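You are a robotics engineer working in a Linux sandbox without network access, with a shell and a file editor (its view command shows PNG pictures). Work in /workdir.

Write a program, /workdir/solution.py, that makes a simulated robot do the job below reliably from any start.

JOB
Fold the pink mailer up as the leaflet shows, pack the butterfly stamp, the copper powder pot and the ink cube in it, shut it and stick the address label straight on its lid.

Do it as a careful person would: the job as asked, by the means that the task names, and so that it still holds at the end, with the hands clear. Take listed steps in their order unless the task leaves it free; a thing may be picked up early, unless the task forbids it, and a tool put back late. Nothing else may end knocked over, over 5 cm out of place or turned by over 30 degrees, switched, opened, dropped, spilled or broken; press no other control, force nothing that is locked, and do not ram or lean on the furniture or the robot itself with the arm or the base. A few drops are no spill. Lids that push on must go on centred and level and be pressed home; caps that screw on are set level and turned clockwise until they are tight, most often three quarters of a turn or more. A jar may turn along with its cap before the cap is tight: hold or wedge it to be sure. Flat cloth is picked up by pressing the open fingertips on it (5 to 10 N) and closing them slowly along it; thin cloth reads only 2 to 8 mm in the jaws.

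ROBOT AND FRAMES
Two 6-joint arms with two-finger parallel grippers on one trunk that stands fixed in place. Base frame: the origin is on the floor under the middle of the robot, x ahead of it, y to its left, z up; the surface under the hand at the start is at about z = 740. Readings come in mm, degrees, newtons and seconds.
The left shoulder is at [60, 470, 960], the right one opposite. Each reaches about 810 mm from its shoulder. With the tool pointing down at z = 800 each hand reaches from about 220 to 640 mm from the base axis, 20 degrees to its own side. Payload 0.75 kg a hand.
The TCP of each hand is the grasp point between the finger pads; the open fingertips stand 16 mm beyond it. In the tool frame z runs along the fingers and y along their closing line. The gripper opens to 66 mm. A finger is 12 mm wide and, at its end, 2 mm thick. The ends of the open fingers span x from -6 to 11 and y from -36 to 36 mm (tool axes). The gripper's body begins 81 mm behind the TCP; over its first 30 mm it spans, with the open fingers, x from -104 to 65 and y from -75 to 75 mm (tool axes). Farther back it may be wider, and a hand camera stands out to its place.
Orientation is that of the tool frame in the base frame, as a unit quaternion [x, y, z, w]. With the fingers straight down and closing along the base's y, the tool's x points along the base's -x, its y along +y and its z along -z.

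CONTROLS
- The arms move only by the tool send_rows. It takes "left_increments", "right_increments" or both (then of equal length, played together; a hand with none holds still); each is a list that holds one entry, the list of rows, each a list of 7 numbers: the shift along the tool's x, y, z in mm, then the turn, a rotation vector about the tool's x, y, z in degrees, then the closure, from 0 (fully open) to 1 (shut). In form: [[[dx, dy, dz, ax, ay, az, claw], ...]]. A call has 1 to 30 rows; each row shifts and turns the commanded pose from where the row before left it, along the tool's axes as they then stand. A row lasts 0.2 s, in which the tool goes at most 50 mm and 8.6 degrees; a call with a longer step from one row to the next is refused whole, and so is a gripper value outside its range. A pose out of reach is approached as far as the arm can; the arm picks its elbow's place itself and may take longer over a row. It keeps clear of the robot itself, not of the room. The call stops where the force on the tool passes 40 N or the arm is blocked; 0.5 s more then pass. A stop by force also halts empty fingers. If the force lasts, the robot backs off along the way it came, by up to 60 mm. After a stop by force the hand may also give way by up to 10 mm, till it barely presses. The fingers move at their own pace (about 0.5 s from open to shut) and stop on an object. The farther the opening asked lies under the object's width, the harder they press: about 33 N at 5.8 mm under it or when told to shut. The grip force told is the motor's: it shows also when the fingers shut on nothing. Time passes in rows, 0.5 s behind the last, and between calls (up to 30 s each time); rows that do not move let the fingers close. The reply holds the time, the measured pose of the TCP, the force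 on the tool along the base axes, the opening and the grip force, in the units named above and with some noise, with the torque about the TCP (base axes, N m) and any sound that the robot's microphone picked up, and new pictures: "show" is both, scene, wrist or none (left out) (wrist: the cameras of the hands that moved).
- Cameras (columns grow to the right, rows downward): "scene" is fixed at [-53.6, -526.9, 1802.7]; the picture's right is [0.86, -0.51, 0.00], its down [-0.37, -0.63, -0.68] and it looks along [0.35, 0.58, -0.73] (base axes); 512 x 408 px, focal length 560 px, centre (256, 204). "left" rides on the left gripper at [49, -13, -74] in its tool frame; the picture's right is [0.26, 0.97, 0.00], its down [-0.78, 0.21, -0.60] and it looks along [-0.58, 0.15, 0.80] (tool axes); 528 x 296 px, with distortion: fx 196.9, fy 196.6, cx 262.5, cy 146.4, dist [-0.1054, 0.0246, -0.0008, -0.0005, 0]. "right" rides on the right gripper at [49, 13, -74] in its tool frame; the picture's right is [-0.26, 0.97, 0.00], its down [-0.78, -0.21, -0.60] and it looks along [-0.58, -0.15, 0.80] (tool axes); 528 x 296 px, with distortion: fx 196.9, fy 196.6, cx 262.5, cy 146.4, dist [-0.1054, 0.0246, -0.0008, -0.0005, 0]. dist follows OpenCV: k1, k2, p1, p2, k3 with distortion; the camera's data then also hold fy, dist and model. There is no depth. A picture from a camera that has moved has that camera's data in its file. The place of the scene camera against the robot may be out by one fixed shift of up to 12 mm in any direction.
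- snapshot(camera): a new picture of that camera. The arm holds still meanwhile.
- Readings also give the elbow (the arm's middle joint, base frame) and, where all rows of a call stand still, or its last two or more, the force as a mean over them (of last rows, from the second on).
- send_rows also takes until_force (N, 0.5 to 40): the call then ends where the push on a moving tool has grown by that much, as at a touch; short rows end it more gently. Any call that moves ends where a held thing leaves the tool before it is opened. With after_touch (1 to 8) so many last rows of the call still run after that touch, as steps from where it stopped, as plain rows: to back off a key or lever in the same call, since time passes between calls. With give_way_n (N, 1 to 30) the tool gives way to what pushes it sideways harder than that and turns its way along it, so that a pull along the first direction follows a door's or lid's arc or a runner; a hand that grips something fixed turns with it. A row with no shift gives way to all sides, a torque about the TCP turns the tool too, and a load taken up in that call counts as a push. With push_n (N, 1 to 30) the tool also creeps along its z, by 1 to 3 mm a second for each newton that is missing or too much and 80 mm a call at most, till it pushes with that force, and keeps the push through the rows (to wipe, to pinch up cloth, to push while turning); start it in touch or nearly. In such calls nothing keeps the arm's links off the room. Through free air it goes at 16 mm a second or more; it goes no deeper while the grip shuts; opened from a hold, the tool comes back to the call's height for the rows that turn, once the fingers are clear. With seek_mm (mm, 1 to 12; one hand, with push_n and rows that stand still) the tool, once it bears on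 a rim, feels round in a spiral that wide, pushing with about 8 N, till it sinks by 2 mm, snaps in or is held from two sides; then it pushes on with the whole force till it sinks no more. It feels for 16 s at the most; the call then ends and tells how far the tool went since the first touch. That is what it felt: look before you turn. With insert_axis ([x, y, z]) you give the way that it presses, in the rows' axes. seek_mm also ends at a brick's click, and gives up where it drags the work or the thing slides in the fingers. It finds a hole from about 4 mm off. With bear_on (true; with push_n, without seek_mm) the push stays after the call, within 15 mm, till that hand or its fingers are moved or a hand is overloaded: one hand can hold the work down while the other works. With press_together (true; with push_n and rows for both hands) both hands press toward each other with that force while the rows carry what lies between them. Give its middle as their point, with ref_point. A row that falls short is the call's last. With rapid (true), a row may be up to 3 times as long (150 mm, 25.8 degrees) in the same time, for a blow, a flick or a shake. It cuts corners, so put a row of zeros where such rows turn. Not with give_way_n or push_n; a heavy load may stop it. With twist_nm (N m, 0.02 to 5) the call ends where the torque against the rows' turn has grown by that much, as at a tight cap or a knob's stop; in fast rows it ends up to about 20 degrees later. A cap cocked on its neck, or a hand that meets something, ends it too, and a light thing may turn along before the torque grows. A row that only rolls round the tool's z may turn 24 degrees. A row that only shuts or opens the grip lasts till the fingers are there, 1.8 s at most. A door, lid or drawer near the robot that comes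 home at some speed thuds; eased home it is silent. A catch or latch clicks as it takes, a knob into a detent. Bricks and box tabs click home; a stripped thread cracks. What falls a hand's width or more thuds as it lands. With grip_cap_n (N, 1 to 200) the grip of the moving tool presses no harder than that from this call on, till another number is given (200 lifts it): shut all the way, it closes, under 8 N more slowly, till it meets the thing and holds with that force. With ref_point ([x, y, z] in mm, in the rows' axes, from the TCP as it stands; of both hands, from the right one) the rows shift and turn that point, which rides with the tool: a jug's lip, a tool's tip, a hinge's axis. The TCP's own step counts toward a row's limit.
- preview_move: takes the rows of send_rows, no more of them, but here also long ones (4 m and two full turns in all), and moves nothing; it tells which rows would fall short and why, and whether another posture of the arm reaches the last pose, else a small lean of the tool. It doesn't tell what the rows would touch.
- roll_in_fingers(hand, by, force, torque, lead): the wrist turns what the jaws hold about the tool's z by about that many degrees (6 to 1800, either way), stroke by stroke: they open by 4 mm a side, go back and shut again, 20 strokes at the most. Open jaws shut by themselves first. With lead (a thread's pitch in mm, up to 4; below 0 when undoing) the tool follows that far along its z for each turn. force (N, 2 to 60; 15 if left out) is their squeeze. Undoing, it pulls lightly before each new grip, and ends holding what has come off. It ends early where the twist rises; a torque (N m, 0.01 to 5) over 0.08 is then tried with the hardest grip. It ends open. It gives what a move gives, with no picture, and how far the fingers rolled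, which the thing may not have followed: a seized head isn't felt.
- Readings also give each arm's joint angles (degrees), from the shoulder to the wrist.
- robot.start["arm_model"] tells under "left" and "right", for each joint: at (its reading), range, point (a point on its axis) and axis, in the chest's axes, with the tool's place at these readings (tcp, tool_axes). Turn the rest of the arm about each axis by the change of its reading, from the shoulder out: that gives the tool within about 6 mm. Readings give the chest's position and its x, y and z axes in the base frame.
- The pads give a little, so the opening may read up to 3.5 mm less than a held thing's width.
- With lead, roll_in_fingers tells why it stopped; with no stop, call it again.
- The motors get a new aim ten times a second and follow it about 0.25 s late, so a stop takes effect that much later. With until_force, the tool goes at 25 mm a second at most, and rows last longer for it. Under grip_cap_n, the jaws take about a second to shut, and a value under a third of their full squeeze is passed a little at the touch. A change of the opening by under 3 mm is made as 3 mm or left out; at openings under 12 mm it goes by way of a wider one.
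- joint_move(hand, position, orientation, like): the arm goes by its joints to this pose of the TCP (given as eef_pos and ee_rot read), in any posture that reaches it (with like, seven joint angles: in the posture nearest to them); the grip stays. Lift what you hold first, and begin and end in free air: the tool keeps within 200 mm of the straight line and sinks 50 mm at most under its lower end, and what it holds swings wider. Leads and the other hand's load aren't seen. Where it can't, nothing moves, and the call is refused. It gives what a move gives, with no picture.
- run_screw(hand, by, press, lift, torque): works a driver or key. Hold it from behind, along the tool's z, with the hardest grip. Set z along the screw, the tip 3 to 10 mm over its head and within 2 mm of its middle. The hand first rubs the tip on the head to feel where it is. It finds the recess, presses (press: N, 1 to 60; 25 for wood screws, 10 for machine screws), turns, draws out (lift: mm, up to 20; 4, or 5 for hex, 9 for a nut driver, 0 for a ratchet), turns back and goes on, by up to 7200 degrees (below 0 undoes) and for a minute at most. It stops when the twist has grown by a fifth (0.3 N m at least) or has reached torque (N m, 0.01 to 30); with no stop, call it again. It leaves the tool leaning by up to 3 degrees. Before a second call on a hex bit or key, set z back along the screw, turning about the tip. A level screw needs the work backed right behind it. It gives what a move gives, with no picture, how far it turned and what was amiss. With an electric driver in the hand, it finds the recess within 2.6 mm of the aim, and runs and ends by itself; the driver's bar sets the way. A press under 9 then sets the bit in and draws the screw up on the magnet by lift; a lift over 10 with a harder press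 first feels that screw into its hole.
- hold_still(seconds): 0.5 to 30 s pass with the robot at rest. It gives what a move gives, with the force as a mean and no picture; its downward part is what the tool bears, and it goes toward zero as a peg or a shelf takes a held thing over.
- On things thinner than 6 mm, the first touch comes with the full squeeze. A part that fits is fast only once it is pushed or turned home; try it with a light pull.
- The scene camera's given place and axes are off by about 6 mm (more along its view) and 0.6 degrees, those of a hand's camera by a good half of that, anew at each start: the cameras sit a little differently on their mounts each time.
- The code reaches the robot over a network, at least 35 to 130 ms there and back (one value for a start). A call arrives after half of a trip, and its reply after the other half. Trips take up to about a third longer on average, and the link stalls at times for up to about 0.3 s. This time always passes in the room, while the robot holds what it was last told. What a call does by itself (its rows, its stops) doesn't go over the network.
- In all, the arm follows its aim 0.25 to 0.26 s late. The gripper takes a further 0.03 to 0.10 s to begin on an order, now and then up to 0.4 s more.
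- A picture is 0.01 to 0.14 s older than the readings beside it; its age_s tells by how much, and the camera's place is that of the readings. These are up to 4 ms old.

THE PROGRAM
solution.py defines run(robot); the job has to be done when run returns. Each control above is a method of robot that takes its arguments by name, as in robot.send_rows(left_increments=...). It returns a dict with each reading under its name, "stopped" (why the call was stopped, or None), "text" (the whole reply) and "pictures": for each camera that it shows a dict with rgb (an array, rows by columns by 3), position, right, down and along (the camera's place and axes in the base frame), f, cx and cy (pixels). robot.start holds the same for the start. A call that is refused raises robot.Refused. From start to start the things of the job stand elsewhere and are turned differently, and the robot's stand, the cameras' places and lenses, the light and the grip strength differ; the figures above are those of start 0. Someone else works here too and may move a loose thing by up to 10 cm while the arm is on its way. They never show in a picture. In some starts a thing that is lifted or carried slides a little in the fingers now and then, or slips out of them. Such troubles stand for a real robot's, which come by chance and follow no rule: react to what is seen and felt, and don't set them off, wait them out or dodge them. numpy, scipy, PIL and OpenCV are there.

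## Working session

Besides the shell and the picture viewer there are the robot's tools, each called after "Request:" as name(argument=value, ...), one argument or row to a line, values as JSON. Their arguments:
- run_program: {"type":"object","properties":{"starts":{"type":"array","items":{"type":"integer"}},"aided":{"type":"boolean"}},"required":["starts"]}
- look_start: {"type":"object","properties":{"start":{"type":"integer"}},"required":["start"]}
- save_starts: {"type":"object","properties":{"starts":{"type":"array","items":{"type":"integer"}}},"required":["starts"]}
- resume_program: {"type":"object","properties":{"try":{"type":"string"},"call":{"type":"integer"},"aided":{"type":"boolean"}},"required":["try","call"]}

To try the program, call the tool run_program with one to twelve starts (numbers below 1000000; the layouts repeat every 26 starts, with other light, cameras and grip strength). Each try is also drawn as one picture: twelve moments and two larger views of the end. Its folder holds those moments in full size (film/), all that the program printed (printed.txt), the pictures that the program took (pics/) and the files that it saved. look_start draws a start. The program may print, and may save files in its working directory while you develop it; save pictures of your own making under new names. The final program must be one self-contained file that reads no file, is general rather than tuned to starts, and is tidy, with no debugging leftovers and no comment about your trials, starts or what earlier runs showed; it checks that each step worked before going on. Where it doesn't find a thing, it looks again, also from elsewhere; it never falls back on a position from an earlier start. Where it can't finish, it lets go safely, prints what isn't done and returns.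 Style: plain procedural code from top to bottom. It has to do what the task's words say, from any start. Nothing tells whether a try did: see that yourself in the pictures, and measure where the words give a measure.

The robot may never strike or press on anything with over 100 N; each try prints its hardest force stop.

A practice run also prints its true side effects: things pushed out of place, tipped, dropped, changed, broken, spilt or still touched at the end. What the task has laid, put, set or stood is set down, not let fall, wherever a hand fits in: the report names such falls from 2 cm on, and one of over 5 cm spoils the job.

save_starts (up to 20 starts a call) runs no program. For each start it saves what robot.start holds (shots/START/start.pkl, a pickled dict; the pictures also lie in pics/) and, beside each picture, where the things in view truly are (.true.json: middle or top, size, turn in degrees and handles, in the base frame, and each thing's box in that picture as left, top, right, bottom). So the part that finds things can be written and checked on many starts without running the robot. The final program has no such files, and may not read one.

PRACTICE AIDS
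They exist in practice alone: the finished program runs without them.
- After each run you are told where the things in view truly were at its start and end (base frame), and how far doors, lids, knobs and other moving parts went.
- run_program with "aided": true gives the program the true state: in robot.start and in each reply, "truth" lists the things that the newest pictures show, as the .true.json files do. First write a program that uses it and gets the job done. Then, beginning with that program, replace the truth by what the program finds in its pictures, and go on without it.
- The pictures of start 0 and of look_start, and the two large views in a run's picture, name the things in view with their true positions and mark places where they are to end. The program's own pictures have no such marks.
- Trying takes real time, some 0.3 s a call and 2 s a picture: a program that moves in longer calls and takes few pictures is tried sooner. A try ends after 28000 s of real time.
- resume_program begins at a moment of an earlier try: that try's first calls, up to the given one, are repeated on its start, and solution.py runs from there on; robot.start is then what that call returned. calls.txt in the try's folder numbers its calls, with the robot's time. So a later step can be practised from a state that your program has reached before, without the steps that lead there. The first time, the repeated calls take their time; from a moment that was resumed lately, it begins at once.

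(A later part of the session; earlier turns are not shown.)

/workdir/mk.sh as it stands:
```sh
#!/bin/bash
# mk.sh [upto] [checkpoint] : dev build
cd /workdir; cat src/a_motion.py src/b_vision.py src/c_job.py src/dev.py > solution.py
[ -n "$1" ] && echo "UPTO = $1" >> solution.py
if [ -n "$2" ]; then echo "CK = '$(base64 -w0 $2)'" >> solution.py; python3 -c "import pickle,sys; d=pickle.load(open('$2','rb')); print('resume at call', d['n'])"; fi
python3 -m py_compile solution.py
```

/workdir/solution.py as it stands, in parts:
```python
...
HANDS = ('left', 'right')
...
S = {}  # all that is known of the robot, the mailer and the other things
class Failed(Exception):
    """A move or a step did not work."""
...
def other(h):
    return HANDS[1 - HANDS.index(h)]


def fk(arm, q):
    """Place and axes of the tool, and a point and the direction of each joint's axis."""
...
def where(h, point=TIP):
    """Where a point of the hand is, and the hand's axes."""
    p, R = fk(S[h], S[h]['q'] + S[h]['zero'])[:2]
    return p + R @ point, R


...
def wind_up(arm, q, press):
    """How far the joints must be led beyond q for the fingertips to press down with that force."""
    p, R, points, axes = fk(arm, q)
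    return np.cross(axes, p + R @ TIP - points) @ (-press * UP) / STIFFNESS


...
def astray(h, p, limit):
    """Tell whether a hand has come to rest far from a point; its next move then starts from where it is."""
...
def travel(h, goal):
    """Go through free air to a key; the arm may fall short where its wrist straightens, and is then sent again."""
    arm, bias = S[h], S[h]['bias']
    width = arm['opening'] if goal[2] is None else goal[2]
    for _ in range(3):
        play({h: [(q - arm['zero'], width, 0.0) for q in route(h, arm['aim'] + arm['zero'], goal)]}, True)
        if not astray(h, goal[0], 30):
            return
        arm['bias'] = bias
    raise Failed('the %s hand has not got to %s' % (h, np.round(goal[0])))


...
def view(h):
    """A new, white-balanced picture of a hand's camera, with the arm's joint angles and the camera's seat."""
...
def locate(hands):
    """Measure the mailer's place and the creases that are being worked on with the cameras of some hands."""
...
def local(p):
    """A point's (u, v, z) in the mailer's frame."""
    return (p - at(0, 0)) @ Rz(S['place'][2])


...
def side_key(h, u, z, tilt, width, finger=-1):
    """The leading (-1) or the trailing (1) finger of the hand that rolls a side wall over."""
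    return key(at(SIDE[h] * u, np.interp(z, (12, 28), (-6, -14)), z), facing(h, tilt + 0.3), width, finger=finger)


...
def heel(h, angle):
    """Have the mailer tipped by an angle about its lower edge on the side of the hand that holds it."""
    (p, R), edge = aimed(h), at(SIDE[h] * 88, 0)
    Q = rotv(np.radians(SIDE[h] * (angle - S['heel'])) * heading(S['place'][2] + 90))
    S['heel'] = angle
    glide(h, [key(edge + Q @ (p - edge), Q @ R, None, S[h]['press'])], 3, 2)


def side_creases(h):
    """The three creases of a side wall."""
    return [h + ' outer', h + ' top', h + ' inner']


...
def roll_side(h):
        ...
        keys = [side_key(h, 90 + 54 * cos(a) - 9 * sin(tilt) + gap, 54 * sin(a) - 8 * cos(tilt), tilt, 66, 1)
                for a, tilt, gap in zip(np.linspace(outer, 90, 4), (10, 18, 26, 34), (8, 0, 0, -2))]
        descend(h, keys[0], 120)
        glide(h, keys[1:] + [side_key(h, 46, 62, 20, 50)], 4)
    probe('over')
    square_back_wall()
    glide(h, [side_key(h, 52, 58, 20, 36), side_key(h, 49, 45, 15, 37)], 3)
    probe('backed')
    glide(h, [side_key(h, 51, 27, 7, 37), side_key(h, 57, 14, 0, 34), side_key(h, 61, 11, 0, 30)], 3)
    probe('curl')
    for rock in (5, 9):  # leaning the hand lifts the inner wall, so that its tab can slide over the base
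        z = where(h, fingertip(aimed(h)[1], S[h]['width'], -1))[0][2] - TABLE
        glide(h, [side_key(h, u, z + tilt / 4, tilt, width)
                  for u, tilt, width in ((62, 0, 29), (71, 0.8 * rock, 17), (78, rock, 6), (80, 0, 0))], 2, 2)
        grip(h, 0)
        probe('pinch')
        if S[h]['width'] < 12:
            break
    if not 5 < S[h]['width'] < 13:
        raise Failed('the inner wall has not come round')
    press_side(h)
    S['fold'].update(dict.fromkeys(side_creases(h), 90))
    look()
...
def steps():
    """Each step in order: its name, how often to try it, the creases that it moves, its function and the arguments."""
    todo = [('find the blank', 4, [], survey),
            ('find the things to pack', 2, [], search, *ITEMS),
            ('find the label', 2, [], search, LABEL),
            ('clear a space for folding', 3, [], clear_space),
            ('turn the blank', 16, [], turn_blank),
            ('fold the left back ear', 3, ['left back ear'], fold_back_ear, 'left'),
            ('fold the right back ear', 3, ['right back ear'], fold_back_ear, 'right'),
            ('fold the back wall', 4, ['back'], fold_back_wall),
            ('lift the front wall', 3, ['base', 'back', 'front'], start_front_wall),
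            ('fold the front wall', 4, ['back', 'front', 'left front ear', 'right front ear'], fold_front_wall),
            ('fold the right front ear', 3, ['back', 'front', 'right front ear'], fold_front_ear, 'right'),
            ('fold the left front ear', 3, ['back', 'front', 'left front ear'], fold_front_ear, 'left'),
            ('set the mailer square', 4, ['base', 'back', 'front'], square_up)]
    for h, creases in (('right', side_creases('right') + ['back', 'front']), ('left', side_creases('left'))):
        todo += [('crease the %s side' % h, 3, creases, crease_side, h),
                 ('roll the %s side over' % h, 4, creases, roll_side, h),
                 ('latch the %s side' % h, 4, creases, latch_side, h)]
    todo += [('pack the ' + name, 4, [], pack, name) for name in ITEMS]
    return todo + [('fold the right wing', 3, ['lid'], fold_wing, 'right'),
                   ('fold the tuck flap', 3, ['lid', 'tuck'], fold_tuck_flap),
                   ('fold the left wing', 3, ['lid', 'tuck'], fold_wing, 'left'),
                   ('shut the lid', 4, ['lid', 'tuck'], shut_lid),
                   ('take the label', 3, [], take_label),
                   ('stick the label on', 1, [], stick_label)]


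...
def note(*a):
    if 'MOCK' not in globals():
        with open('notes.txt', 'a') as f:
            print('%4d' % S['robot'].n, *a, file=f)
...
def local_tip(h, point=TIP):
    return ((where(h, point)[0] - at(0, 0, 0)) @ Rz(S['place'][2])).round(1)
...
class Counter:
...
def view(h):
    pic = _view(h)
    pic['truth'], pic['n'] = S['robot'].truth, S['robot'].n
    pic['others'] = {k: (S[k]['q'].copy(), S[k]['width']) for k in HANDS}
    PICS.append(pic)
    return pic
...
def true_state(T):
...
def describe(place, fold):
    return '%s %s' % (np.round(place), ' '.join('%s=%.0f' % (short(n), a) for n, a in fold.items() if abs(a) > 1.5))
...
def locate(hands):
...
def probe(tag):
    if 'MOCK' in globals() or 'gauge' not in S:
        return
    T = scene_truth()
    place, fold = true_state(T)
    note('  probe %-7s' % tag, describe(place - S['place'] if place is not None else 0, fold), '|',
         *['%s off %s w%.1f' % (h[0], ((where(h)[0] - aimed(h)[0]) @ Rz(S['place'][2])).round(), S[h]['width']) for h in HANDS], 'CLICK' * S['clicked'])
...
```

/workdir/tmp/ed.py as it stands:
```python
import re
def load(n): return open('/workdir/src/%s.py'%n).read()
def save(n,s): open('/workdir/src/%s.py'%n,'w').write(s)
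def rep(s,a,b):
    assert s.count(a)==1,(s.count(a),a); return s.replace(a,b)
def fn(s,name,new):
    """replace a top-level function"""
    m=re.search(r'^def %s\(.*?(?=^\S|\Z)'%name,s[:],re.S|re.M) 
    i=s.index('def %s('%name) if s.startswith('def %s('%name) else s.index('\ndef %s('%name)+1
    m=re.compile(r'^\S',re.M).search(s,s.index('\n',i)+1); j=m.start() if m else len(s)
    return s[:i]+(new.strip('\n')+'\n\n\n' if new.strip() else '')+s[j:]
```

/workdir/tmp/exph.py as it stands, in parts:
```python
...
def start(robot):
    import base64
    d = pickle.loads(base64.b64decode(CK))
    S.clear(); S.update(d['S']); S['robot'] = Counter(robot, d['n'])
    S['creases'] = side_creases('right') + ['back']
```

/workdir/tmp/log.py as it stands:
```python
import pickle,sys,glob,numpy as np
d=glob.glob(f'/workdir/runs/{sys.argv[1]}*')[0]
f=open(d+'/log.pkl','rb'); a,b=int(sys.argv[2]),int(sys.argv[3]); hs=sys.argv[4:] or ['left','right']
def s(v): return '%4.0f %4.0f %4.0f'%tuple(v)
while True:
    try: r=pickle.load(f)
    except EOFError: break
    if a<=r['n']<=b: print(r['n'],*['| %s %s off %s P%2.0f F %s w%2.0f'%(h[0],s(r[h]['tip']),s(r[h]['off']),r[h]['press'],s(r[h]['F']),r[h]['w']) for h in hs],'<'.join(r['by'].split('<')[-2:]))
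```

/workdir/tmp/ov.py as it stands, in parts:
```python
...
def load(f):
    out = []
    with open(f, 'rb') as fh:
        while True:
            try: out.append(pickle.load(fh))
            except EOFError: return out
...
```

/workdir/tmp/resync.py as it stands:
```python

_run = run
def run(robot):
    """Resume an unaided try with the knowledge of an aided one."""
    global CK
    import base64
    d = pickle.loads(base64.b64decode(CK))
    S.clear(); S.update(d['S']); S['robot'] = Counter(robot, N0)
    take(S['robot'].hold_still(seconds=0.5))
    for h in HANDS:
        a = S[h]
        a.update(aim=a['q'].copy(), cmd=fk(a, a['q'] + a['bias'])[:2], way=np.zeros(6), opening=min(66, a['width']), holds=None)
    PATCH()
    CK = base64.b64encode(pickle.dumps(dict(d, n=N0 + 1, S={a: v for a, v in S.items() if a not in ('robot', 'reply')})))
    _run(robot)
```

```bash
cd /workdir && sed -n '/== 16/,/== 19/p' runs/107_start1066/notes.txt | cut -c1-200; N=$(grep "== 17" runs/107_start1066/notes.txt | awk '{print $1}'); python3 tmp/log.py 107_start1066 $N $((N+22)) left; python3 - <<'EOF'
from PIL import Image
ns=['407_left','423_left','438_left','452_left','468_left','495_left']
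s=Image.new('RGB',(528*3,296*2))
for i,n in enumerate(ns): s.paste(Image.open('/workdir/runs/106_start1066/pics/%s.png'%n),(528*(i%3),296*(i//3)))
s.save('/workdir/tmp/v.png')
EOF
```

```text
 362 == 16 crease the left side
 372 [349. -13. -90.] Rin=88 Rout=90 Rtop=92 F=89 B=89 Lfe=86 Lbe=89 | moved [-1.  2.  0.] err [2.  0.  0.1] Lout~2 Ltop~-1 Lin~-1  | crease_side:1782
 379   probe heeled  [-2. -3. -0.] Rin=88 Rout=90 Rtop=92 F=89 Lfe=86 Lbe=89 B=96 T=7 | l off [-2.  0. -1.] w66.1 r off [ 1. -3. -1.] w8.4 
 383   probe up      [-2. -1. -0.] Rin=88 Rout=90 Rtop=92 Lin=4 Ltop=5 Lfe=89 Lout=81 Lbe=89 F=89 B=89 | l off [-5.  0. -5.] w66.1 r off [ 0. -2. -1.] w8.4 
 385   probe 70      [-2. -1. -0.] Rin=88 Rout=90 Rtop=92 Lin=6 Ltop=84 Lfe=88 Lout=81 F=89 Lbe=89 B=89 | l off [-4.  0. -7.] w58.2 r off [-0. -2. -1.] w8.4 
 387   probe 76      [-2. -1. -0.] Rin=88 Rout=90 Rtop=92 Lin=8 Ltop=98 Lfe=90 F=89 Lout=90 Lbe=90 B=89 | l off [-4. -0. -3.] w34.2 r off [-0. -2. -1.] w8.4 
 389   probe 118     [-2. -1. -0.] Rin=88 Rout=90 Rtop=92 Lin=36 Ltop=99 Lfe=90 Lout=90 Lbe=90 F=89 B=89 | l off [-1.  1.  0.] w9.2 r off [-0. -2. -1.] w8.4 
 393 [348. -14. -90.] Rin=88 Rout=90 Rtop=92 F=89 B=89 Lin=16 Lfe=86 | moved [-1. -1.  0.] err [ 1.  -1.  -0.2] Lout~49 Ltop~50  | crease_side:1801
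 393 == 17 roll the left side over
 395 [348. -13. -90.] Rin=88 Rout=90 Rtop=92 F=89 B=89 Lin=16 Lfe=86 | moved [-0.  1.  0.] err [ 1.  -0.   0.3] Lout~49 Ltop~50  | roll_side:1825
 399   probe over    [-1.  0. -0.] Ltop=81 Rin=88 Rout=90 Rtop=92 Lin=20 Lout=85 Lfe=89 Lbe=89 F=89 B=89 | l off [-1.  1. -1.] w50.4 r off [-2. -3. -1.] w8.4 
 401   probe backed  [-1.  0. -0.] Ltop=95 Rin=88 Rout=90 Rtop=92 Lin=24 Lout=90 Lfe=90 Lbe=90 F=89 B=89 | l off [-4.  4.  0.] w37.0 r off [-2. -3. -1.] w8.4 
 403   probe curl    [-1.  0. -0.] Lin=52 Lout=90 Lfe=90 Rin=88 Rout=90 Rtop=92 Ltop=99 Lbe=90 F=89 B=89 | l off [ 4. -1.  6.] w31.4 r off [-1. -2. -1.] w8.4 
 406   probe pinch   [-1.  0. -0.] Lin=107 Lout=90 Lfe=90 Rin=88 Rout=90 Rtop=92 Ltop=73 Lbe=90 F=89 B=89 | l off [-4.  2. -0.] w8.4 r off [-1. -2. -1.] w8.4 
 413   probe free    [ 0.  0. -0.] Rin=88 Rout=90 Rtop=93 Ltop=78 Lin=101 Lout=90 Lfe=89 Lbe=89 F=89 B=89 | l off [-2.  3. -1.] w33.3 r off [-1. -2. -1.] w8.4 
 416 TEXT ['heard: click']
 422 [350. -13. -90.] Rin=88 Rout=90 Rtop=93 F=89 B=89 Lin=88 Lfe=89 Ltop=92 | moved [ 1.  0. -0.] err [ 1.   0.  -0.2] Lout~87  | roll_side:1855
 422 == 18 latch the left side
 422 == 19 pack the butterfly stamp
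396 | l -167  -11  133 off   -1    2    3 P 0 F    2   -0    6 w14 descend<roll_side:1828
397 | l -167  -13   58 off   -0    0   -0 P 0 F    0   -1    4 w14 descend<roll_side:1828
398 | l  -82  -10   53 off   -1    1   -1 P 0 F   -8   -4    6 w50 glide<roll_side:1831
400 | l  -71   -8   41 off   -4    4    0 P 0 F  -13   -4    8 w37 glide<roll_side:1839
402 | l  -72   -6   17 off    4   -1    6 P 0 F    3   -4   18 w31 glide<roll_side:1841
404 | l  -84   -7   17 off   -4    2   -0 P 0 F  -16   -4   10 w 8 glide<roll_side:1845
405 | l  -84   -7   17 off   -4    2   -0 P 0 F  -16   -4   10 w 8 grip<roll_side:1847
407 | l  -84   -7   17 off   -4    2   -0 P 0 F  -15   -4   11 w 8 press_side<roll_side:1853
408 | l  -84   -7   17 off    0   -0   -0 P10 F   -0   -1   19 w 8 press_side<roll_side:1853
409 | l  -84   -7   17 off    0   -0   -0 P18 F   -2   -4   29 w 8 press_side<roll_side:1853
410 | l  -84   -6   18 off   -0    1    1 P 0 F   -2   -2   -1 w 8 press_side<roll_side:1853
411 | l  -84   -3   19 off   -0    3    2 P 0 F   -1   -1   -0 w33 press_side<roll_side:1853
412 | l  -86   -5   68 off   -2    2   -7 P 0 F    4    2   -6 w33 press_side<roll_side:1853
414 | l  -86  -16   66 off   -4   -0   -3 P 0 F   12    5   -5 w 5 press_side<roll_side:1853
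415 | l  -82  -16   68 off    0    0   -0 P 0 F   -1   -0   -5 w 5 press_side<roll_side:1853
```

View /workdir/tmp/v.png

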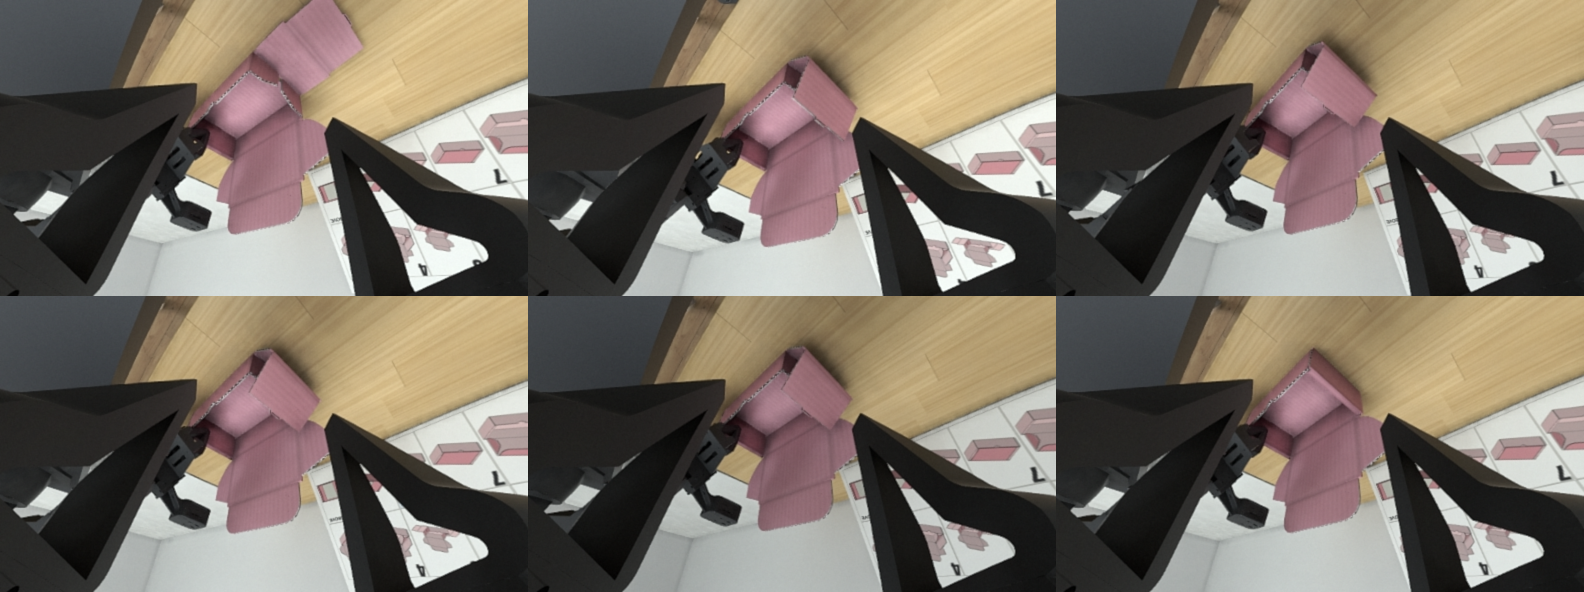

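```bash
cd /workdir; python3 - <<'EOF'
import pickle, glob, numpy as np, collections
cross=collections.Counter(); stuck=[]
for p in sorted(glob.glob('runs/*/log.pkl')):
    run=p.split('/')[1]
    if int(run[:3])<70: continue
    f=open(p,'rb'); L=[]
    while True:
        try: L.append(pickle.load(f))
        except EOFError: break
    for h in ('left','right'):
        for a,b in zip(L,L[1:]):
            qa,qb,aim=np.degrees([a[h]['q'][4],b[h]['q'][4],b[h]['aim'][4]])
            moved=np.abs(a[h]['aim']-b[h]['aim']).max()>1e-3
            by=b['by'].split('<'); tag=by[0].split(':')[0]+'<'+by[-1].split(':')[0]
            if moved and (qa*aim<0 or abs(qa)<1.5) and abs(aim)>4:
                bad=abs(qb-aim)>4 and abs(qb)<3
                cross[tag,'down' if aim<0 else 'up',bad]+=1
                if bad: stuck.append((run,b['n'],h[0],tag,round(qa),round(qb),round(aim)))
for k in sorted(cross): print(k,cross[k])
for s in stuck: print(*s)
EOF
./mk.sh 18 runs/107_start1066/ck_16.pkl && cat tmp/resync.py >> solution.py && cat >> solution.py <<'EOF'
N0 = 371
def PATCH():
    a = S['right']
    a.update(press=8, holds='wall', opening=0)
    a['cmd'] = fk(a, a['q'] + a['bias'] + wind_up(a, a['q'], 8))[:2]
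    S['creases'] = side_creases('left')
    locate(['left'])
EOF
python3 -m py_compile solution.py
```

```text
('<', 'up', np.False_) 3
('astray<take_label', 'down', np.True_) 1
('glide<roll_side', 'down', np.False_) 1
('glide<take_label', 'down', np.False_) 1
('glide<take_label', 'down', np.True_) 1
('grip<take_label', 'up', np.False_) 1
('travel<roll_side', 'up', np.False_) 1
('travel<stick_label', 'up', np.False_) 6
('travel<take_label', 'down', np.False_) 5
('travel<take_label', 'down', np.True_) 4
074_start0 657 r travel<take_label 3 -2 -8
076_start4 662 r travel<take_label 54 1 -14
091_start1018 634 r travel<take_label 54 1 -14
091_start1018 635 r astray<take_label 1 1 -11
107_start0 648 r travel<take_label 56 1 -11
107_start0 649 r glide<take_label 1 0 -18
resume at call 393
```

Request:
resume_program(
  try="106_start1066",
  call=371,
  aided=true,
)

```text
start 1066: the program ran to its end; ended at 884 s after 37 calls; force stops 0; side effects: kit box right side is still touched; kit box right inner is still touched; picture: runs/108_start1066/film.png
truly, at the start (base frame, mm): pink mailer middle [328.0, 163.0, 741.0], turned -86.0 degrees; butterfly stamp middle [546.0, 392.0, 752.0], turned 32.0 degrees; pink mailer inside top [332.0, 163.0, 743.0], turned -86.0 degrees; copper powder pot middle [277.0, 418.0, 758.0], turned -10.0 degrees; ink cube middle [353.0, 412.0, 750.0], turned 131.0 degrees; address label middle [466.0, -140.0, 815.0], turned -53.0 degrees; pink mailer right front ear middle [259.0, 51.0, 741.0], turned to -0.0 degrees (shut 90.0, open 0.0); pink mailer right wall top middle [338.0, 18.0, 741.0], turned to -0.0 degrees (shut 90.0, open 0.0); pink mailer right outer wall middle [336.0, 48.0, 741.0], turned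 to -0.0 degrees (shut 90.0, open 0.0); pink mailer right inner wall middle [340.0, -11.0, 741.0], turned to -0.0 degrees (shut 90.0, open 0.0); pink mailer right back ear middle [412.0, 61.0, 741.0], turned to 0.0 degrees (shut 90.0, open 0.0); pink mailer front wall middle [251.0, 157.0, 741.0], turned to 0.0 degrees (shut 90.0, open 0.0); pink mailer left inner wall middle [316.0, 336.0, 741.0], turned to -0.0 degrees (shut 90.0, open 0.0); pink mailer back wall middle [406.0, 168.0, 741.0], turned to -0.0 degrees (shut 90.0, open 0.0); pink mailer left wall top middle [318.0, 307.0, 741.0], turned to -0.0 degrees (shut 90.0, open 0.0); pink mailer right lid wing middle [490.0, 78.0, 741.0], turned to 0.0 degrees (shut 90.0, open 0.0)
truly, at the end (base frame, mm): pink mailer middle [347.0, -18.0, 743.0], turned -89.0 degrees; butterfly stamp middle [546.0, 392.0, 752.0], turned 32.0 degrees; pink mailer inside top [351.0, -18.0, 745.0], turned -89.0 degrees; copper powder pot middle [277.0, 418.0, 758.0], turned -10.0 degrees; ink cube middle [353.0, 412.0, 750.0], turned 131.0 degrees; address label middle [466.0, -140.0, 815.0], turned -53.0 degrees; pink mailer right front ear middle [319.0, -104.0, 769.0], turned to 89.4 degrees (shut 90.0, open 0.0); pink mailer right inner wall middle [348.0, -100.0, 770.0], turned to 86.4 degrees (shut 90.0, open 0.0); pink mailer right outer wall middle [348.0, -107.0, 770.0], turned to 89.5 degrees (shut 90.0, open 0.0); pink mailer right wall top middle [348.0, -103.0, 796.0], turned to 94.1 degrees (shut 90.0, open 0.0); pink mailer front wall middle [295.0, -19.0, 770.0], turned to 90.1 degrees (shut 90.0, open 0.0); pink mailer right lid wing middle [401.0, -113.0, 847.0], turned to 0.0 degrees (shut 90.0, open 0.0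); pink mailer back wall middle [399.0, -18.0, 770.0], turned to 89.3 degrees (shut 90.0, open 0.0); pink mailer lid middle [400.0, -17.0, 846.0], turned to -0.3 degrees (shut 90.0, open 0.0); pink mailer left inner wall middle [346.0, 63.0, 770.0], turned to 85.0 degrees (shut 90.0, open 0.0); label feeder middle [496.0, -117.0, 777.0], turned -53.0 degrees
truly, parts that move: pink mailer right front ear turns from 90 (shut) to 0 (open) degrees: -0 at the start, -70.5 to 171.9 on the way, 89.4 at the end; pink mailer right wall top turns from 90 (shut) to 0 (open) degrees: -0 at the start, -0 to 99 on the way, 94.1 at the end; pink mailer right outer wall turns from 90 (shut) to 0 (open) degrees: -0 at the start, -0.4 to 90.5 on the way, 89.5 at the end; pink mailer right inner wall turns from 90 (shut) to 0 (open) degrees: -0 at the start, -0 to 106.2 on the way, 86.4 at the end; pink mailer right back ear turns from 90 (shut) to 0 (open) degrees: 0 at the start, 0 to 172 on the way, 89.4 at the end; pink mailer front wall turns from 90 (shut) to 0 (open) degrees: 0 at the start, 0 to 159 on the way, 90.1 at the end; pink mailer left inner wall turns from 90 (shut) to 0 (open) degrees: -0 at the start, -0 to 108.7 on the way, 85 at the end; pink mailer back wall turns from 90 (shut) to 0 (open) degrees: -0 at the start, -0 to 89.3 on the way, 89.3 at the end
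ended after step 18, call 406, 96 s real
```

```bash
cd /workdir && cut -c1-200 runs/108_start1066/notes.txt; python3 tmp/log.py 108_start1066 372 400 left; python3 - <<'EOF'
import pickle, glob, numpy as np, json
# forces at the end of the curl glide in all logged runs
for p in sorted(glob.glob('/workdir/runs/*/log.pkl')):
    run=p.split('/')[-2]
    if int(run[:3])<80: continue
    f=open(p,'rb'); L=[]
    while True:
        try: L.append(pickle.load(f))
        except EOFError: break
    out=[]
    for r in L:
        for h in ('left','right'):
            if r['by'].startswith('glide<roll_side') and 29<r[h]['w']<34 and r[h]['press']==0 and r[h]['tip'][2]<40:
                out.append('%s F%s off%s'%(h[0],r[h]['F'].round(),r[h]['off'].round()))
    if out: print(run,*out)
EOF
for n in 423 438 452 468; do python3 -c "
import json;d=json.load(open('/workdir/runs/106_start1066/pics/${n}_left.json'));print(d['position'])"; done
```

```text
 374 [349. -15. -90.] Rfe=89 Rout=90 Rin=86 Rtop=95 Rbe=89 F=89 B=88 Lin=15 | moved [ 0. -1. -0.] err [ 1.  -0.   0.1] Lout~47 Ltop~49  | 
 372 == 17 roll the left side over
 374 [349. -16. -90.] Rfe=89 Rout=90 Rin=86 Rtop=95 Rbe=89 F=89 B=88 Lin=15 | moved [ 0. -0.  0.] err [ 1.  -0.   0.1] Lout~47 Ltop~49  | roll_side:1825
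 380   probe over    [-1.  0. -0.] Rfe=90 Ltop=82 Rout=90 Rin=86 Rtop=95 Lin=20 Lout=84 Lfe=89 Rbe=90 Lbe=89 B=88 | l off [-1.  1. -1.] w50.4 r off [0. 0. 0.] w8.4 
 382   probe backed  [-1.  0. -0.] Ltop=97 Rfe=90 Rout=90 Rin=86 Lin=25 Rtop=95 Lout=90 Lfe=90 Lbe=90 Rbe=90 B=88 | l off [-3.  2. -2.] w36.4 r off [0. 0. 0.] w8.4 
 383 TEXT ['stopped in row 12 (left hand): the held thing left the tool; the commanded pose is now the measured one']
 386   probe curl    [-1. -1. -0.] Lin=56 Rfe=90 Lout=90 Lfe=90 Rout=90 Rin=86 Rtop=95 Ltop=99 Lbe=90 Rbe=90 B=88 | l off [ 3. -1.  6.] w28.8 r off [ 1. -0. -0.] w8.4 
 389   probe pinch   [-2. -2.  1.] Lin=109 Lout=90 Rfe=90 Lfe=90 Rin=86 Rout=90 Rtop=94 Ltop=72 Lbe=90 Rbe=90 B=90 | l off [-2. -1. -0.] w8.4 r off [ 1. -0.  0.] w8.4 
 396   probe free    [-2. -1.  1.] Rfe=89 Rin=86 Rout=90 Rtop=94 Ltop=78 Lin=101 Lout=90 Lfe=90 Rbe=89 Lbe=89 B=89 | l off [ 0. -2. -3.] w32.5 r off [1. 0. 1.] w8.4 
 400 TEXT ['heard: click']
 406 [349. -16. -90.] Rfe=89 Rin=86 Rout=90 Rtop=94 Rbe=89 F=90 B=89 Lin=85 | moved [ 0. -1.  0.] err [ 1.  -1.  -0.3] Lout~86 Ltop~90 Lin~90  | roll_side:1855
 406 == 18 latch the left side
372 | l -148  -85  195 off    4   -5   -2 P 0 F    2    2   -6 w66 
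375 | l -167   -9  142 off    0    4   12 P 0 F   -1   -1    3 w14 descend<roll_side:1828
376 | l -165  -12   61 off    2    1    3 P 0 F    0   -1    3 w14 descend<roll_side:1828
377 | l -166  -11   59 off    1    2    1 P 0 F    1   -0    3 w14 descend<roll_side:1828
378 | l -168  -13   58 off   -1    0   -1 P 0 F    6    3   -4 w14 descend<roll_side:1828
379 | l  -82  -10   53 off   -1    1   -1 P 0 F   -8   -4    6 w50 glide<roll_side:1831
381 | l  -70   -9   38 off   -3    2   -2 P 0 F  -12   -3    8 w36 glide<roll_side:1839
383 | l  -73   -6   17 off    3   -0    6 P 0 F   -6    0   -0 w29 glide<roll_side:1841
384 | l  -73   -7   17 off    3   -1    6 P 0 F   -1   -1    1 w29 glide<roll_side:1841
385 | l  -73   -7   17 off    3   -1    6 P 0 F   -5   -3   18 w29 glide<roll_side:1841
387 | l  -82  -10   17 off   -2   -1   -0 P 0 F  -17   -4   14 w 8 glide<roll_side:1845
388 | l  -82  -10   17 off   -2   -1   -0 P 0 F  -16   -3   13 w 8 grip<roll_side:1847
390 | l  -82  -10   17 off   -2   -1   -0 P 0 F  -15   -3   13 w 8 press_side<roll_side:1853
391 | l  -82  -10   17 off    0    0   -0 P10 F    2    2   25 w 9 press_side<roll_side:1853
392 | l  -82  -10   16 off    0    0   -0 P18 F    1    3   33 w 9 press_side<roll_side:1853
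393 | l  -82  -10   17 off   -0   -0    0 P 0 F   -4    1    0 w 8 press_side<roll_side:1853
394 | l  -81  -11   17 off    1   -1    1 P 0 F   -3    0    1 w32 press_side<roll_side:1853
395 | l  -84  -15   60 off   -2   -5  -15 P 0 F   -1   -1   -7 w32 press_side<roll_side:1853
397 | l  -79  -20   66 off    1   -4   -3 P 0 F   10    4   -6 w 5 press_side<roll_side:1853
398 | l  -82  -16   70 off   -1    0    1 P 0 F   10    3   -5 w 5 press_side<roll_side:1853
399 | l  -79  -16   70 off    1    1    1 P 0 F   -4   -1    1 w 5 press_side<roll_side:1853
400 | l  -80  -17   60 off    1   -1    3 P13 F    2    1   22 w 5 press_side<roll_side:1853
083_start1003 r F[-14.   3.  -2.] off[-3. -1.  6.]
083_start1011 r F[-0. -5. 17.] off[-3. -4.  5.] r F[ 5. -4. 18.] off[-5.  0. 13.]
087_start1011 r F[-4.  0.  9.] off[-3.  3.  4.] r F[-2. -1.  9.] off[-4. -1.  4.] r F[ 5. -4. 10.] off[-4. -2.  3.] r F[-1. -1.  3.] off[ 0. -2. -1.]
088_start1011 r F[ 3. -3. 12.] off[-3.  0.  5.]
089_start1003 r F[-11.   4.  -0.] off[0. 1. 6.] r F[ 21. -10.  10.] off[-0.  2.  6.] l F[ 2. -3. 15.] off[ 4. -1.  5.]
089_start1011 r F[-1.  1.  1.] off[-4.  1.  4.] r F[ 2. -6. 16.] off[-4.  2.  4.] l F[ 0. -0. 10.] off[2. 1. 6.]
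089_start18 r F[-0. -2.  5.] off[-1.  3.  1.] l F[ 3.  1. 10.] off[1. 5. 3.]
089_start4 r F[-3. -1. 10.] off[-4. -0.  6.] l F[ 4. -4. 13.] off[2. 5. 5.]
089_start46 r F[-3. -2. 11.] off[-4. -2.  4.] l F[-6. -5. 14.] off[3. 3. 7.]
089_start48 r F[ 3. -4.  5.] off[-3. -2.  3.]
091_start1015 r F[ 7. -5. 14.] off[-4. -0.  7.]
091_start1016 r F[-3. -1.  9.] off[-4.  1.  5.] l F[ 5.  3. -1.] off[0. 2. 5.] l F[-1.  1.  9.] off[-1.  1.  4.]
091_start1017 r F[ 4. -5.  7.] off[-3.  0.  2.] l F[ 2. -1. 12.] off[3. 0. 5.]
091_start1018 r F[ 9. -6. 12.] off[-3. -1.  5.] l F[-10.  -7.  13.] off[ 1. -0.  3.]
093_start1023 r F[-3.  1.  1.] off[-4. -2.  4.] r F[11. -8. 15.] off[-4. -2.  4.] l F[-7. -7. 13.] off[ 4. -3.  6.]
093_start1024 r F[-5.  1.  4.] off[-0.  1.  7.] l F[-1. -4.  9.] off[ 6. -1.  4.]
107_start0 r F[-13.   4.  -0.] off[-4. -0.  7.] l F[ 2. -4. 13.] off[3. 1. 5.]
107_start1066 r F[14. -6. -0.] off[-3.  1.  8.] l F[ 3. -4. 18.] off[ 4. -1.  6.]
108_start1066 l F[-6.  0. -0.] off[ 3. -0.  6.]
[216.5, 178.4, 1011.8]
[220.8, 180.0, 1016.0]
[217.9, 183.8, 1014.1]
[222.3, 179.6, 1016.7]
```

```bash
cd /workdir && ./mk.sh 18 runs/107_start1066/ck_16.pkl && cat tmp/resync.py >> solution.py && cat >> solution.py <<'EOF'
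N0 = 378
def PATCH():
    print(S['robot'].start['text'][:900].split('truth')[0])
    S['place'] = np.array([350., -16, -90])
    probe('stop')
    for h in HANDS:
        pic = view(h)
        note(h, local_tip(h), describe(*true_state(pic['truth'])))
_run = lambda robot: None
EOF
python3 -m py_compile solution.py
```

```text
resume at call 393
```

Request:
resume_program(
  try="106_start1066",
  call=378,
  aided=true,
)

```text
start 1066: the program ran to its end; ended at 849 s after 4 calls; force stops 1, the hardest at 40 N; side effects: kit box right side is still touched; kit box right inner is still touched; kit box left inner is still touched; picture: runs/109_start1066/film.png
truly, at the start (base frame, mm): pink mailer middle [328.0, 163.0, 741.0], turned -86.0 degrees; butterfly stamp middle [546.0, 392.0, 752.0], turned 32.0 degrees; pink mailer inside top [332.0, 163.0, 743.0], turned -86.0 degrees; copper powder pot middle [277.0, 418.0, 758.0], turned -10.0 degrees; ink cube middle [353.0, 412.0, 750.0], turned 131.0 degrees; address label middle [466.0, -140.0, 815.0], turned -53.0 degrees; pink mailer right front ear middle [259.0, 51.0, 741.0], turned to -0.0 degrees (shut 90.0, open 0.0); pink mailer right wall top middle [338.0, 18.0, 741.0], turned to -0.0 degrees (shut 90.0, open 0.0); pink mailer right outer wall middle [336.0, 48.0, 741.0], turned to -0.0 degrees (shut 90.0, open 0.0); pink mailer right inner wall middle [340.0, -11.0, 741.0], turned to -0.0 degrees (shut 90.0, open 0.0); pink mailer right back ear middle [412.0, 61.0, 741.0], turned to 0.0 degrees (shut 90.0, open 0.0); pink mailer front wall middle [251.0, 157.0, 741.0], turned to 0.0 degrees (shut 90.0, open 0.0); pink mailer left inner wall middle [316.0, 336.0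, 741.0], turned to -0.0 degrees (shut 90.0, open 0.0); pink mailer back wall middle [406.0, 168.0, 741.0], turned to -0.0 degrees (shut 90.0, open 0.0); pink mailer left wall top middle [318.0, 307.0, 741.0], turned to -0.0 degrees (shut 90.0, open 0.0); pink mailer right lid wing middle [490.0, 78.0, 741.0], turned to 0.0 degrees (shut 90.0, open 0.0)
truly, at the end (base frame, mm): pink mailer middle [349.0, -19.0, 742.0], turned -91.0 degrees; butterfly stamp middle [546.0, 392.0, 752.0], turned 32.0 degrees; copper powder pot middle [277.0, 418.0, 758.0], turned -10.0 degrees; ink cube middle [353.0, 412.0, 750.0], turned 131.0 degrees; address label middle [466.0, -140.0, 815.0], turned -53.0 degrees; pink mailer left inner wall middle [350.0, 52.0, 771.0], turned to 57.2 degrees (shut 90.0, open 0.0); pink mailer left outer wall middle [350.0, 70.0, 768.0], turned to 88.8 degrees (shut 90.0, open 0.0); pink mailer right front ear middle [318.0, -104.0, 767.0], turned to 89.5 degrees (shut 90.0, open 0.0); pink mailer left front ear middle [320.0, 66.0, 767.0], turned to 89.4 degrees (shut 90.0, open 0.0); pink mailer right inner wall middle [347.0, -101.0, 768.0], turned to 86.1 degrees (shut 90.0, open 0.0); pink mailer right outer wall middle [347.0, -108.0, 768.0], turned to 89.8 degrees (shut 90.0, open 0.0); pink mailer right wall top middle [347.0, -104.0, 794.0], turned to 94.5 degrees (shut 90.0, open 0.0); pink mailer left wall top middle [350.0, 67.0, 794.0], turned to 98.1 degrees (shut 90.0, open 0.0); pink mailer front wall middle [297.0, -19.0, 768.0], turned to 89.5 degrees (shut 90.0, open 0.0); pink mailer back wall middle [401.0, -20.0, 768.0], turned to 88.4 degrees (shut 90.0, open 0.0); pink mailer right lid wing middle [402.0, -116.0, 845.0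], turned to 0.0 degrees (shut 90.0, open 0.0)
truly, parts that move: pink mailer right front ear turns from 90 (shut) to 0 (open) degrees: -0 at the start, -0 to 89.5 on the way, 89.5 at the end; pink mailer right wall top turns from 90 (shut) to 0 (open) degrees: -0 at the start, -0 to 94.8 on the way, 94.5 at the end; pink mailer right outer wall turns from 90 (shut) to 0 (open) degrees: -0 at the start, -0 to 89.9 on the way, 89.8 at the end; pink mailer right inner wall turns from 90 (shut) to 0 (open) degrees: -0 at the start, -0 to 86.1 on the way, 86.1 at the end; pink mailer right back ear turns from 90 (shut) to 0 (open) degrees: 0 at the start, 0 to 0 on the way, 0 at the end; pink mailer front wall turns from 90 (shut) to 0 (open) degrees: 0 at the start, 0 to 89.5 on the way, 89.5 at the end; pink mailer left inner wall turns from 90 (shut) to 0 (open) degrees: -0 at the start, -0 to 59.6 on the way, 57.2 at the end; pink mailer back wall turns from 90 (shut) to 0 (open) degrees: -0 at the start, -0 to 88.4 on the way, 88.4 at the end
t: 847.3
left_eef_pos: [338.9, 55.8, 772.5]
left_ee_rot: [-0.059, 0.96, -0.028, 0.273]
left_wrist_force: [-0.1, 2.9, -0.4]
left_torque: [-0.21, 0.02, -0.17]
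left_gripper_width: 28.8
left_gripper_force: 2.2
left_joint angles: [67.1, 38.9, 0.0, 96.5, -47.5, 40.2, 110.1]
left_elbow: [152.2, 254.1, 1156.1]
right_eef_pos: [326.1, -94.3, 782.8]
right_ee_rot: [-0.031, 0.961, 0.002, 0.276]
right_wrist_force: [-1.0, -4.1, -0.3]
right_torque: [0.22, -0.04, 0.15]
right_gripper_width: 8.4
right_gripper_force: 32.4
right_joint angles: [66.7, 32.4, 0.0, 107.4, -52.0, 37.2, 104.6]
right_elbow: [143.9, -276.0, 1181.1]
left joints allow a turn about the tool's z of: [280.0, -60.0]
chest position: [-0.0, 0.0, 959.9]
chest axes: [[1.0, 0.0, 0.0001], [0.0, 1.0, 0.0], [-0.0001, 0.0, 1.0]]
stops so far: 1, the hardest at 40 N
stopped in row 12 (left hand): the force on the tool passed its limit at 40 N (the r
```

```bash
cd /workdir && cat runs/109_start1066/notes.txt | cut -c1-200; python3 - <<'EOF'
import pickle, numpy as np, glob
np.set_printoptions(suppress=True)
for p in sorted(glob.glob('runs/*/log.pkl')):
    run=p.split('/')[1]
    if int(run[:3])<70 or run=='107_start0': continue
    f=open(p,'rb'); L=[]
    while True:
        try: L.append(pickle.load(f))
        except EOFError: break
    I=[i for i,r in enumerate(L) if 'descend<take_label' in r['by'] and np.degrees(r['right']['aim'][4])<3]
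    if I:
        print(run)
        for r in L[I[0]-1:I[0]+4]:
            print('  ',r['n'],np.degrees(r['right']['q'][3:]).round(),np.degrees(r['right']['aim'][3:]).round(),r['right']['off'].round(),r['by'].split('<')[0])
s=pickle.load(open('shots/0/start.pkl','rb')); print(s['arm_model']['right']['range'])
EOF
```

```text
 380   probe stop    [-1. -0. -1.] Lin=57 Lout=89 Rfe=90 Lfe=89 Rin=86 Rout=90 Rtop=94 Ltop=98 Lbe=89 F=90 B=88 | l off [0. 0. 0.] w30.2 r off [0. 0. 0.] w8.4 
 381 left [-74.8  -4.2  17.7] [349. -16. -91.] Lin=57 Lout=89 Rfe=90 Lfe=89 Rin=86 Rout=90 Rtop=94 Ltop=98 Lbe=89 F=90 B=88
 382 right [ 86.  -17.8  25.5] [349. -16. -91.] Lin=57 Lout=89 Rfe=90 Lfe=89 Rin=86 Rout=90 Rtop=94 Ltop=98 F=90 B=88
074_start0
   652 [-31.   6. -59.] [-33.   6. -57.] [-0. -1.  3.] travel
   653 [-52.   2. -38.] [-83.   2.  -7.] [-0. -2.  3.] glide
   654 [-87.   3.  -2.] [-99.   3.   9.] [-2. -2.  0.] glide
   655 [-91.   3.   1.] [-108.    3.   18.] [ 1. -0. -2.] glide
   657 [-92.  -2.   3.] [  19.   -8. -109.] [ 3. -5. 13.] travel
075_start0
   644 [-3. 55. -3.] [-3. 56. -4.] [ 1. -1.  1.] travel
   650 [  17.  -11. -107.] [  17.  -11. -108.] [0. 0. 3.] travel
   651 [  10.  -17. -100.] [  9. -18. -99.] [-3. -0.  4.] glide
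   652 [  7. -18. -98.] [  9. -18. -99.] [1. 1. 1.] glide
   653 [  9. -18. -99.] [  9. -18. -99.] [-1.  0. -0.] glide
076_start4
   656 [  7.  54. -17.] [  6.  54. -16.] [-0. -1.  3.] travel
   662 [  1.   1. -74.] [ -5. -14. -87.] [-36.  -8.   8.] travel
   663 [ 12. -10. -87.] [ -2. -25. -90.] [-29. -22.  11.] glide
   664 [ 12. -10. -86.] [ -2. -25. -90.] [-31. -27.  -2.] glide
   665 [ 13. -10. -88.] [ -2. -25. -90.] [-27. -24.   5.] glide
091_start1018
   629 [  6.  54. -14.] [  5.  54. -13.] [-1.  1.  3.] travel
   634 [  7.   1. -80.] [ -4. -14. -88.] [-40. -12.   9.] travel
   635 [  6.   1. -79.] [ -4. -11. -85.] [-20. -15.  -1.] astray
   636 [ -5. -14. -86.] [ -4. -14. -88.] [-2.  1.  7.] travel
   637 [ -2. -26. -90.] [ -1. -25. -91.] [0. 3. 6.] glide
107_start1066
   639 [-3. 56. -3.] [-3. 56. -4.] [ 3.  0. -0.] travel
   644 [  20.  -11. -110.] [  18.  -11. -108.] [ 1. -0.  4.] travel
   645 [  8. -17. -98.] [  9. -18. -99.] [-2. -1.  7.] glide
   646 [  8. -19. -97.] [  9. -18. -99.] [-2. -1.  0.] glide
   647 [ 10. -18. -99.] [  9. -18. -99.] [-0.  1. -0.] glide
[[-175.0, 175.0], [-104.0, 70.0], [0.0, 0.0], [2.0, 178.0], [-175.0, 175.0], [-105.0, 126.0], [-175.0, 175.0]]
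```

```bash
cd /workdir && python3 - <<'EOF'
import sys; sys.path.insert(0,'tmp')
from ed import *
s=load('c_job')
s=rep(s,"""    glide(h, [side_key(h, 51, 27, 7, 37), side_key(h, 57, 14, 0, 34), side_key(h, 61, 11, 0, 30)], 3)
""","""    try:
        glide(h, [side_key(h, 51, 27, 7, 37), side_key(h, 57, 14, 0, 34), side_key(h, 61, 11, 0, 30)], 3)
    except Failed:  # the stiff crease may stop the hand, which is no matter once the finger is well down in the tray
        if local(where(h)[0])[2] > 28:
            raise
        heel(other(h), 0)
""")
s=rep(s,"('roll the %s side over' % h, 4,","('roll the %s side over' % h, 5,")
s=rep(s,"('take the label', 3,","('take the label', 4,")
save('c_job',s)
s=load('a_motion')
s=rep(s,"        if not astray(h, goal[0], 30):\n","        if not astray(h, goal[0], 30 if arm['q'][4] * arm['aim'][4] > 0 else 15):\n")
save('a_motion',s)
EOF
cat > tmp/patchcurl.py <<'EOF'
def PATCH():
    global glide, descend, hold_for
    a = S['right']
    a.update(press=8, holds='wall', opening=0)
    S['place'] = np.array([349.5, -16, -90])
    S['left']['opening'] = 30
    real = glide, descend, hold_for
    count = [0]
    def fake(*a, **k):
        global glide, descend, hold_for
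        count[0] += 1
        if count[0] == 3:
            glide, descend, hold_for = real
            probe('stop'); note('tip', local_tip('left'))
            raise Failed('replayed stop')
    glide, descend, hold_for = fake, (lambda *a: None), (lambda *a: None)
EOF
./mk.sh 18 runs/107_start1066/ck_16.pkl && cat tmp/resync.py tmp/patchcurl.py >> solution.py && echo "N0 = 378" >> solution.py && python3 -m py_compile solution.py; sed -n '386,408p' runs/106_start1066/calls.txt | tr '\n' ';'
```

```text
resume at call 393
386 861.8 s snapshot;387 866.6 s send_rows;388 869.0 s send_rows;389 870.1 s send_rows;390 871.2 s send_rows;391 876.1 s send_rows;392 879.2 s send_rows;393 880.3 s send_rows;394 881.3 s send_rows;395 882.6 s send_rows;396 884.6 s send_rows;397 886.7 s send_rows;398 891.2 s send_rows;399 891.4 s snapshot;400 892.2 s snapshot;401 896.9 s send_rows;402 899.6 s send_rows;403 900.6 s send_rows;404 901.7 s send_rows;405 906.5 s send_rows;406 909.3 s send_rows;407 911.5 s send_rows;408 912.5 s send_rows;
```

Request:
resume_program(
  try="106_start1066",
  call=378,
  aided=true,
)

```text
start 1066: the program ran to its end; ended at 879 s after 24 calls; force stops 1, the hardest at 40 N; side effects: kit box right side is still touched; kit box right inner is still touched; picture: runs/110_start1066/film.png
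truly, at the start (base frame, mm): pink mailer middle [328.0, 163.0, 741.0], turned -86.0 degrees; butterfly stamp middle [546.0, 392.0, 752.0], turned 32.0 degrees; pink mailer inside top [332.0, 163.0, 743.0], turned -86.0 degrees; copper powder pot middle [277.0, 418.0, 758.0], turned -10.0 degrees; ink cube middle [353.0, 412.0, 750.0], turned 131.0 degrees; address label middle [466.0, -140.0, 815.0], turned -53.0 degrees; pink mailer right front ear middle [259.0, 51.0, 741.0], turned to -0.0 degrees (shut 90.0, open 0.0); pink mailer right wall top middle [338.0, 18.0, 741.0], turned to -0.0 degrees (shut 90.0, open 0.0); pink mailer right outer wall middle [336.0, 48.0, 741.0], turned to -0.0 degrees (shut 90.0, open 0.0); pink mailer right inner wall middle [340.0, -11.0, 741.0], turned to -0.0 degrees (shut 90.0, open 0.0); pink mailer right back ear middle [412.0, 61.0, 741.0], turned to 0.0 degrees (shut 90.0, open 0.0); pink mailer front wall middle [251.0, 157.0, 741.0], turned to 0.0 degrees (shut 90.0, open 0.0); pink mailer left inner wall middle [316.0, 336.0, 741.0], turned to -0.0 degrees (shut 90.0, open 0.0); pink mailer back wall middle [406.0, 168.0, 741.0], turned to -0.0 degrees (shut 90.0, open 0.0); pink mailer left wall top middle [318.0, 307.0, 741.0], turned to -0.0 degrees (shut 90.0, open 0.0); pink mailer right lid wing middle [490.0, 78.0, 741.0], turned to 0.0 degrees (shut 90.0, open 0.0)
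truly, at the end (base frame, mm): pink mailer middle [348.0, -20.0, 742.0], turned -90.0 degrees; butterfly stamp middle [546.0, 392.0, 752.0], turned 32.0 degrees; pink mailer inside top [352.0, -20.0, 743.0], turned -90.0 degrees; copper powder pot middle [277.0, 418.0, 758.0], turned -10.0 degrees; ink cube middle [353.0, 412.0, 750.0], turned 131.0 degrees; address label middle [466.0, -140.0, 815.0], turned -53.0 degrees; pink mailer right front ear middle [318.0, -105.0, 767.0], turned to 89.4 degrees (shut 90.0, open 0.0); pink mailer right outer wall middle [347.0, -108.0, 768.0], turned to 89.6 degrees (shut 90.0, open 0.0); pink mailer right inner wall middle [347.0, -102.0, 768.0], turned to 85.7 degrees (shut 90.0, open 0.0); pink mailer right wall top middle [347.0, -105.0, 794.0], turned to 94.8 degrees (shut 90.0, open 0.0); pink mailer front wall middle [296.0, -20.0, 768.0], turned to 89.6 degrees (shut 90.0, open 0.0); pink mailer right lid wing middle [401.0, -116.0, 845.0], turned to 0.0 degrees (shut 90.0, open 0.0); pink mailer back wall middle [400.0, -20.0, 768.0], turned to 89.2 degrees (shut 90.0, open 0.0); pink mailer lid middle [401.0, -20.0, 844.0], turned to -0.2 degrees (shut 90.0, open 0.0); pink mailer left inner wall middle [348.0, 62.0, 769.0], turned to 88.0 degrees (shut 90.0, open 0.0); pink mailer left wall top middle [348.0, 65.0, 794.0], turned to 91.2 degrees (shut 90.0, open 0.0)
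truly, parts that move: pink mailer right front ear turns from 90 (shut) to 0 (open) degrees: -0 at the start, -0 to 89.5 on the way, 89.4 at the end; pink mailer right wall top turns from 90 (shut) to 0 (open) degrees: -0 at the start, -0 to 94.8 on the way, 94.8 at the end; pink mailer right outer wall turns from 90 (shut) to 0 (open) degrees: -0 at the start, -0 to 89.9 on the way, 89.6 at the end; pink mailer right inner wall turns from 90 (shut) to 0 (open) degrees: -0 at the start, -0 to 86.1 on the way, 85.7 at the end; pink mailer right back ear turns from 90 (shut) to 0 (open) degrees: 0 at the start, 0 to 89.5 on the way, 89.4 at the end; pink mailer front wall turns from 90 (shut) to 0 (open) degrees: 0 at the start, 0 to 89.6 on the way, 89.6 at the end; pink mailer left inner wall turns from 90 (shut) to 0 (open) degrees: -0 at the start, -0 to 105.6 on the way, 88 at the end; pink mailer back wall turns from 90 (shut) to 0 (open) degrees: -0 at the start, -0 to 89.2 on the way, 89.2 at the end
ended after step 18, call 402, 52 s real
```

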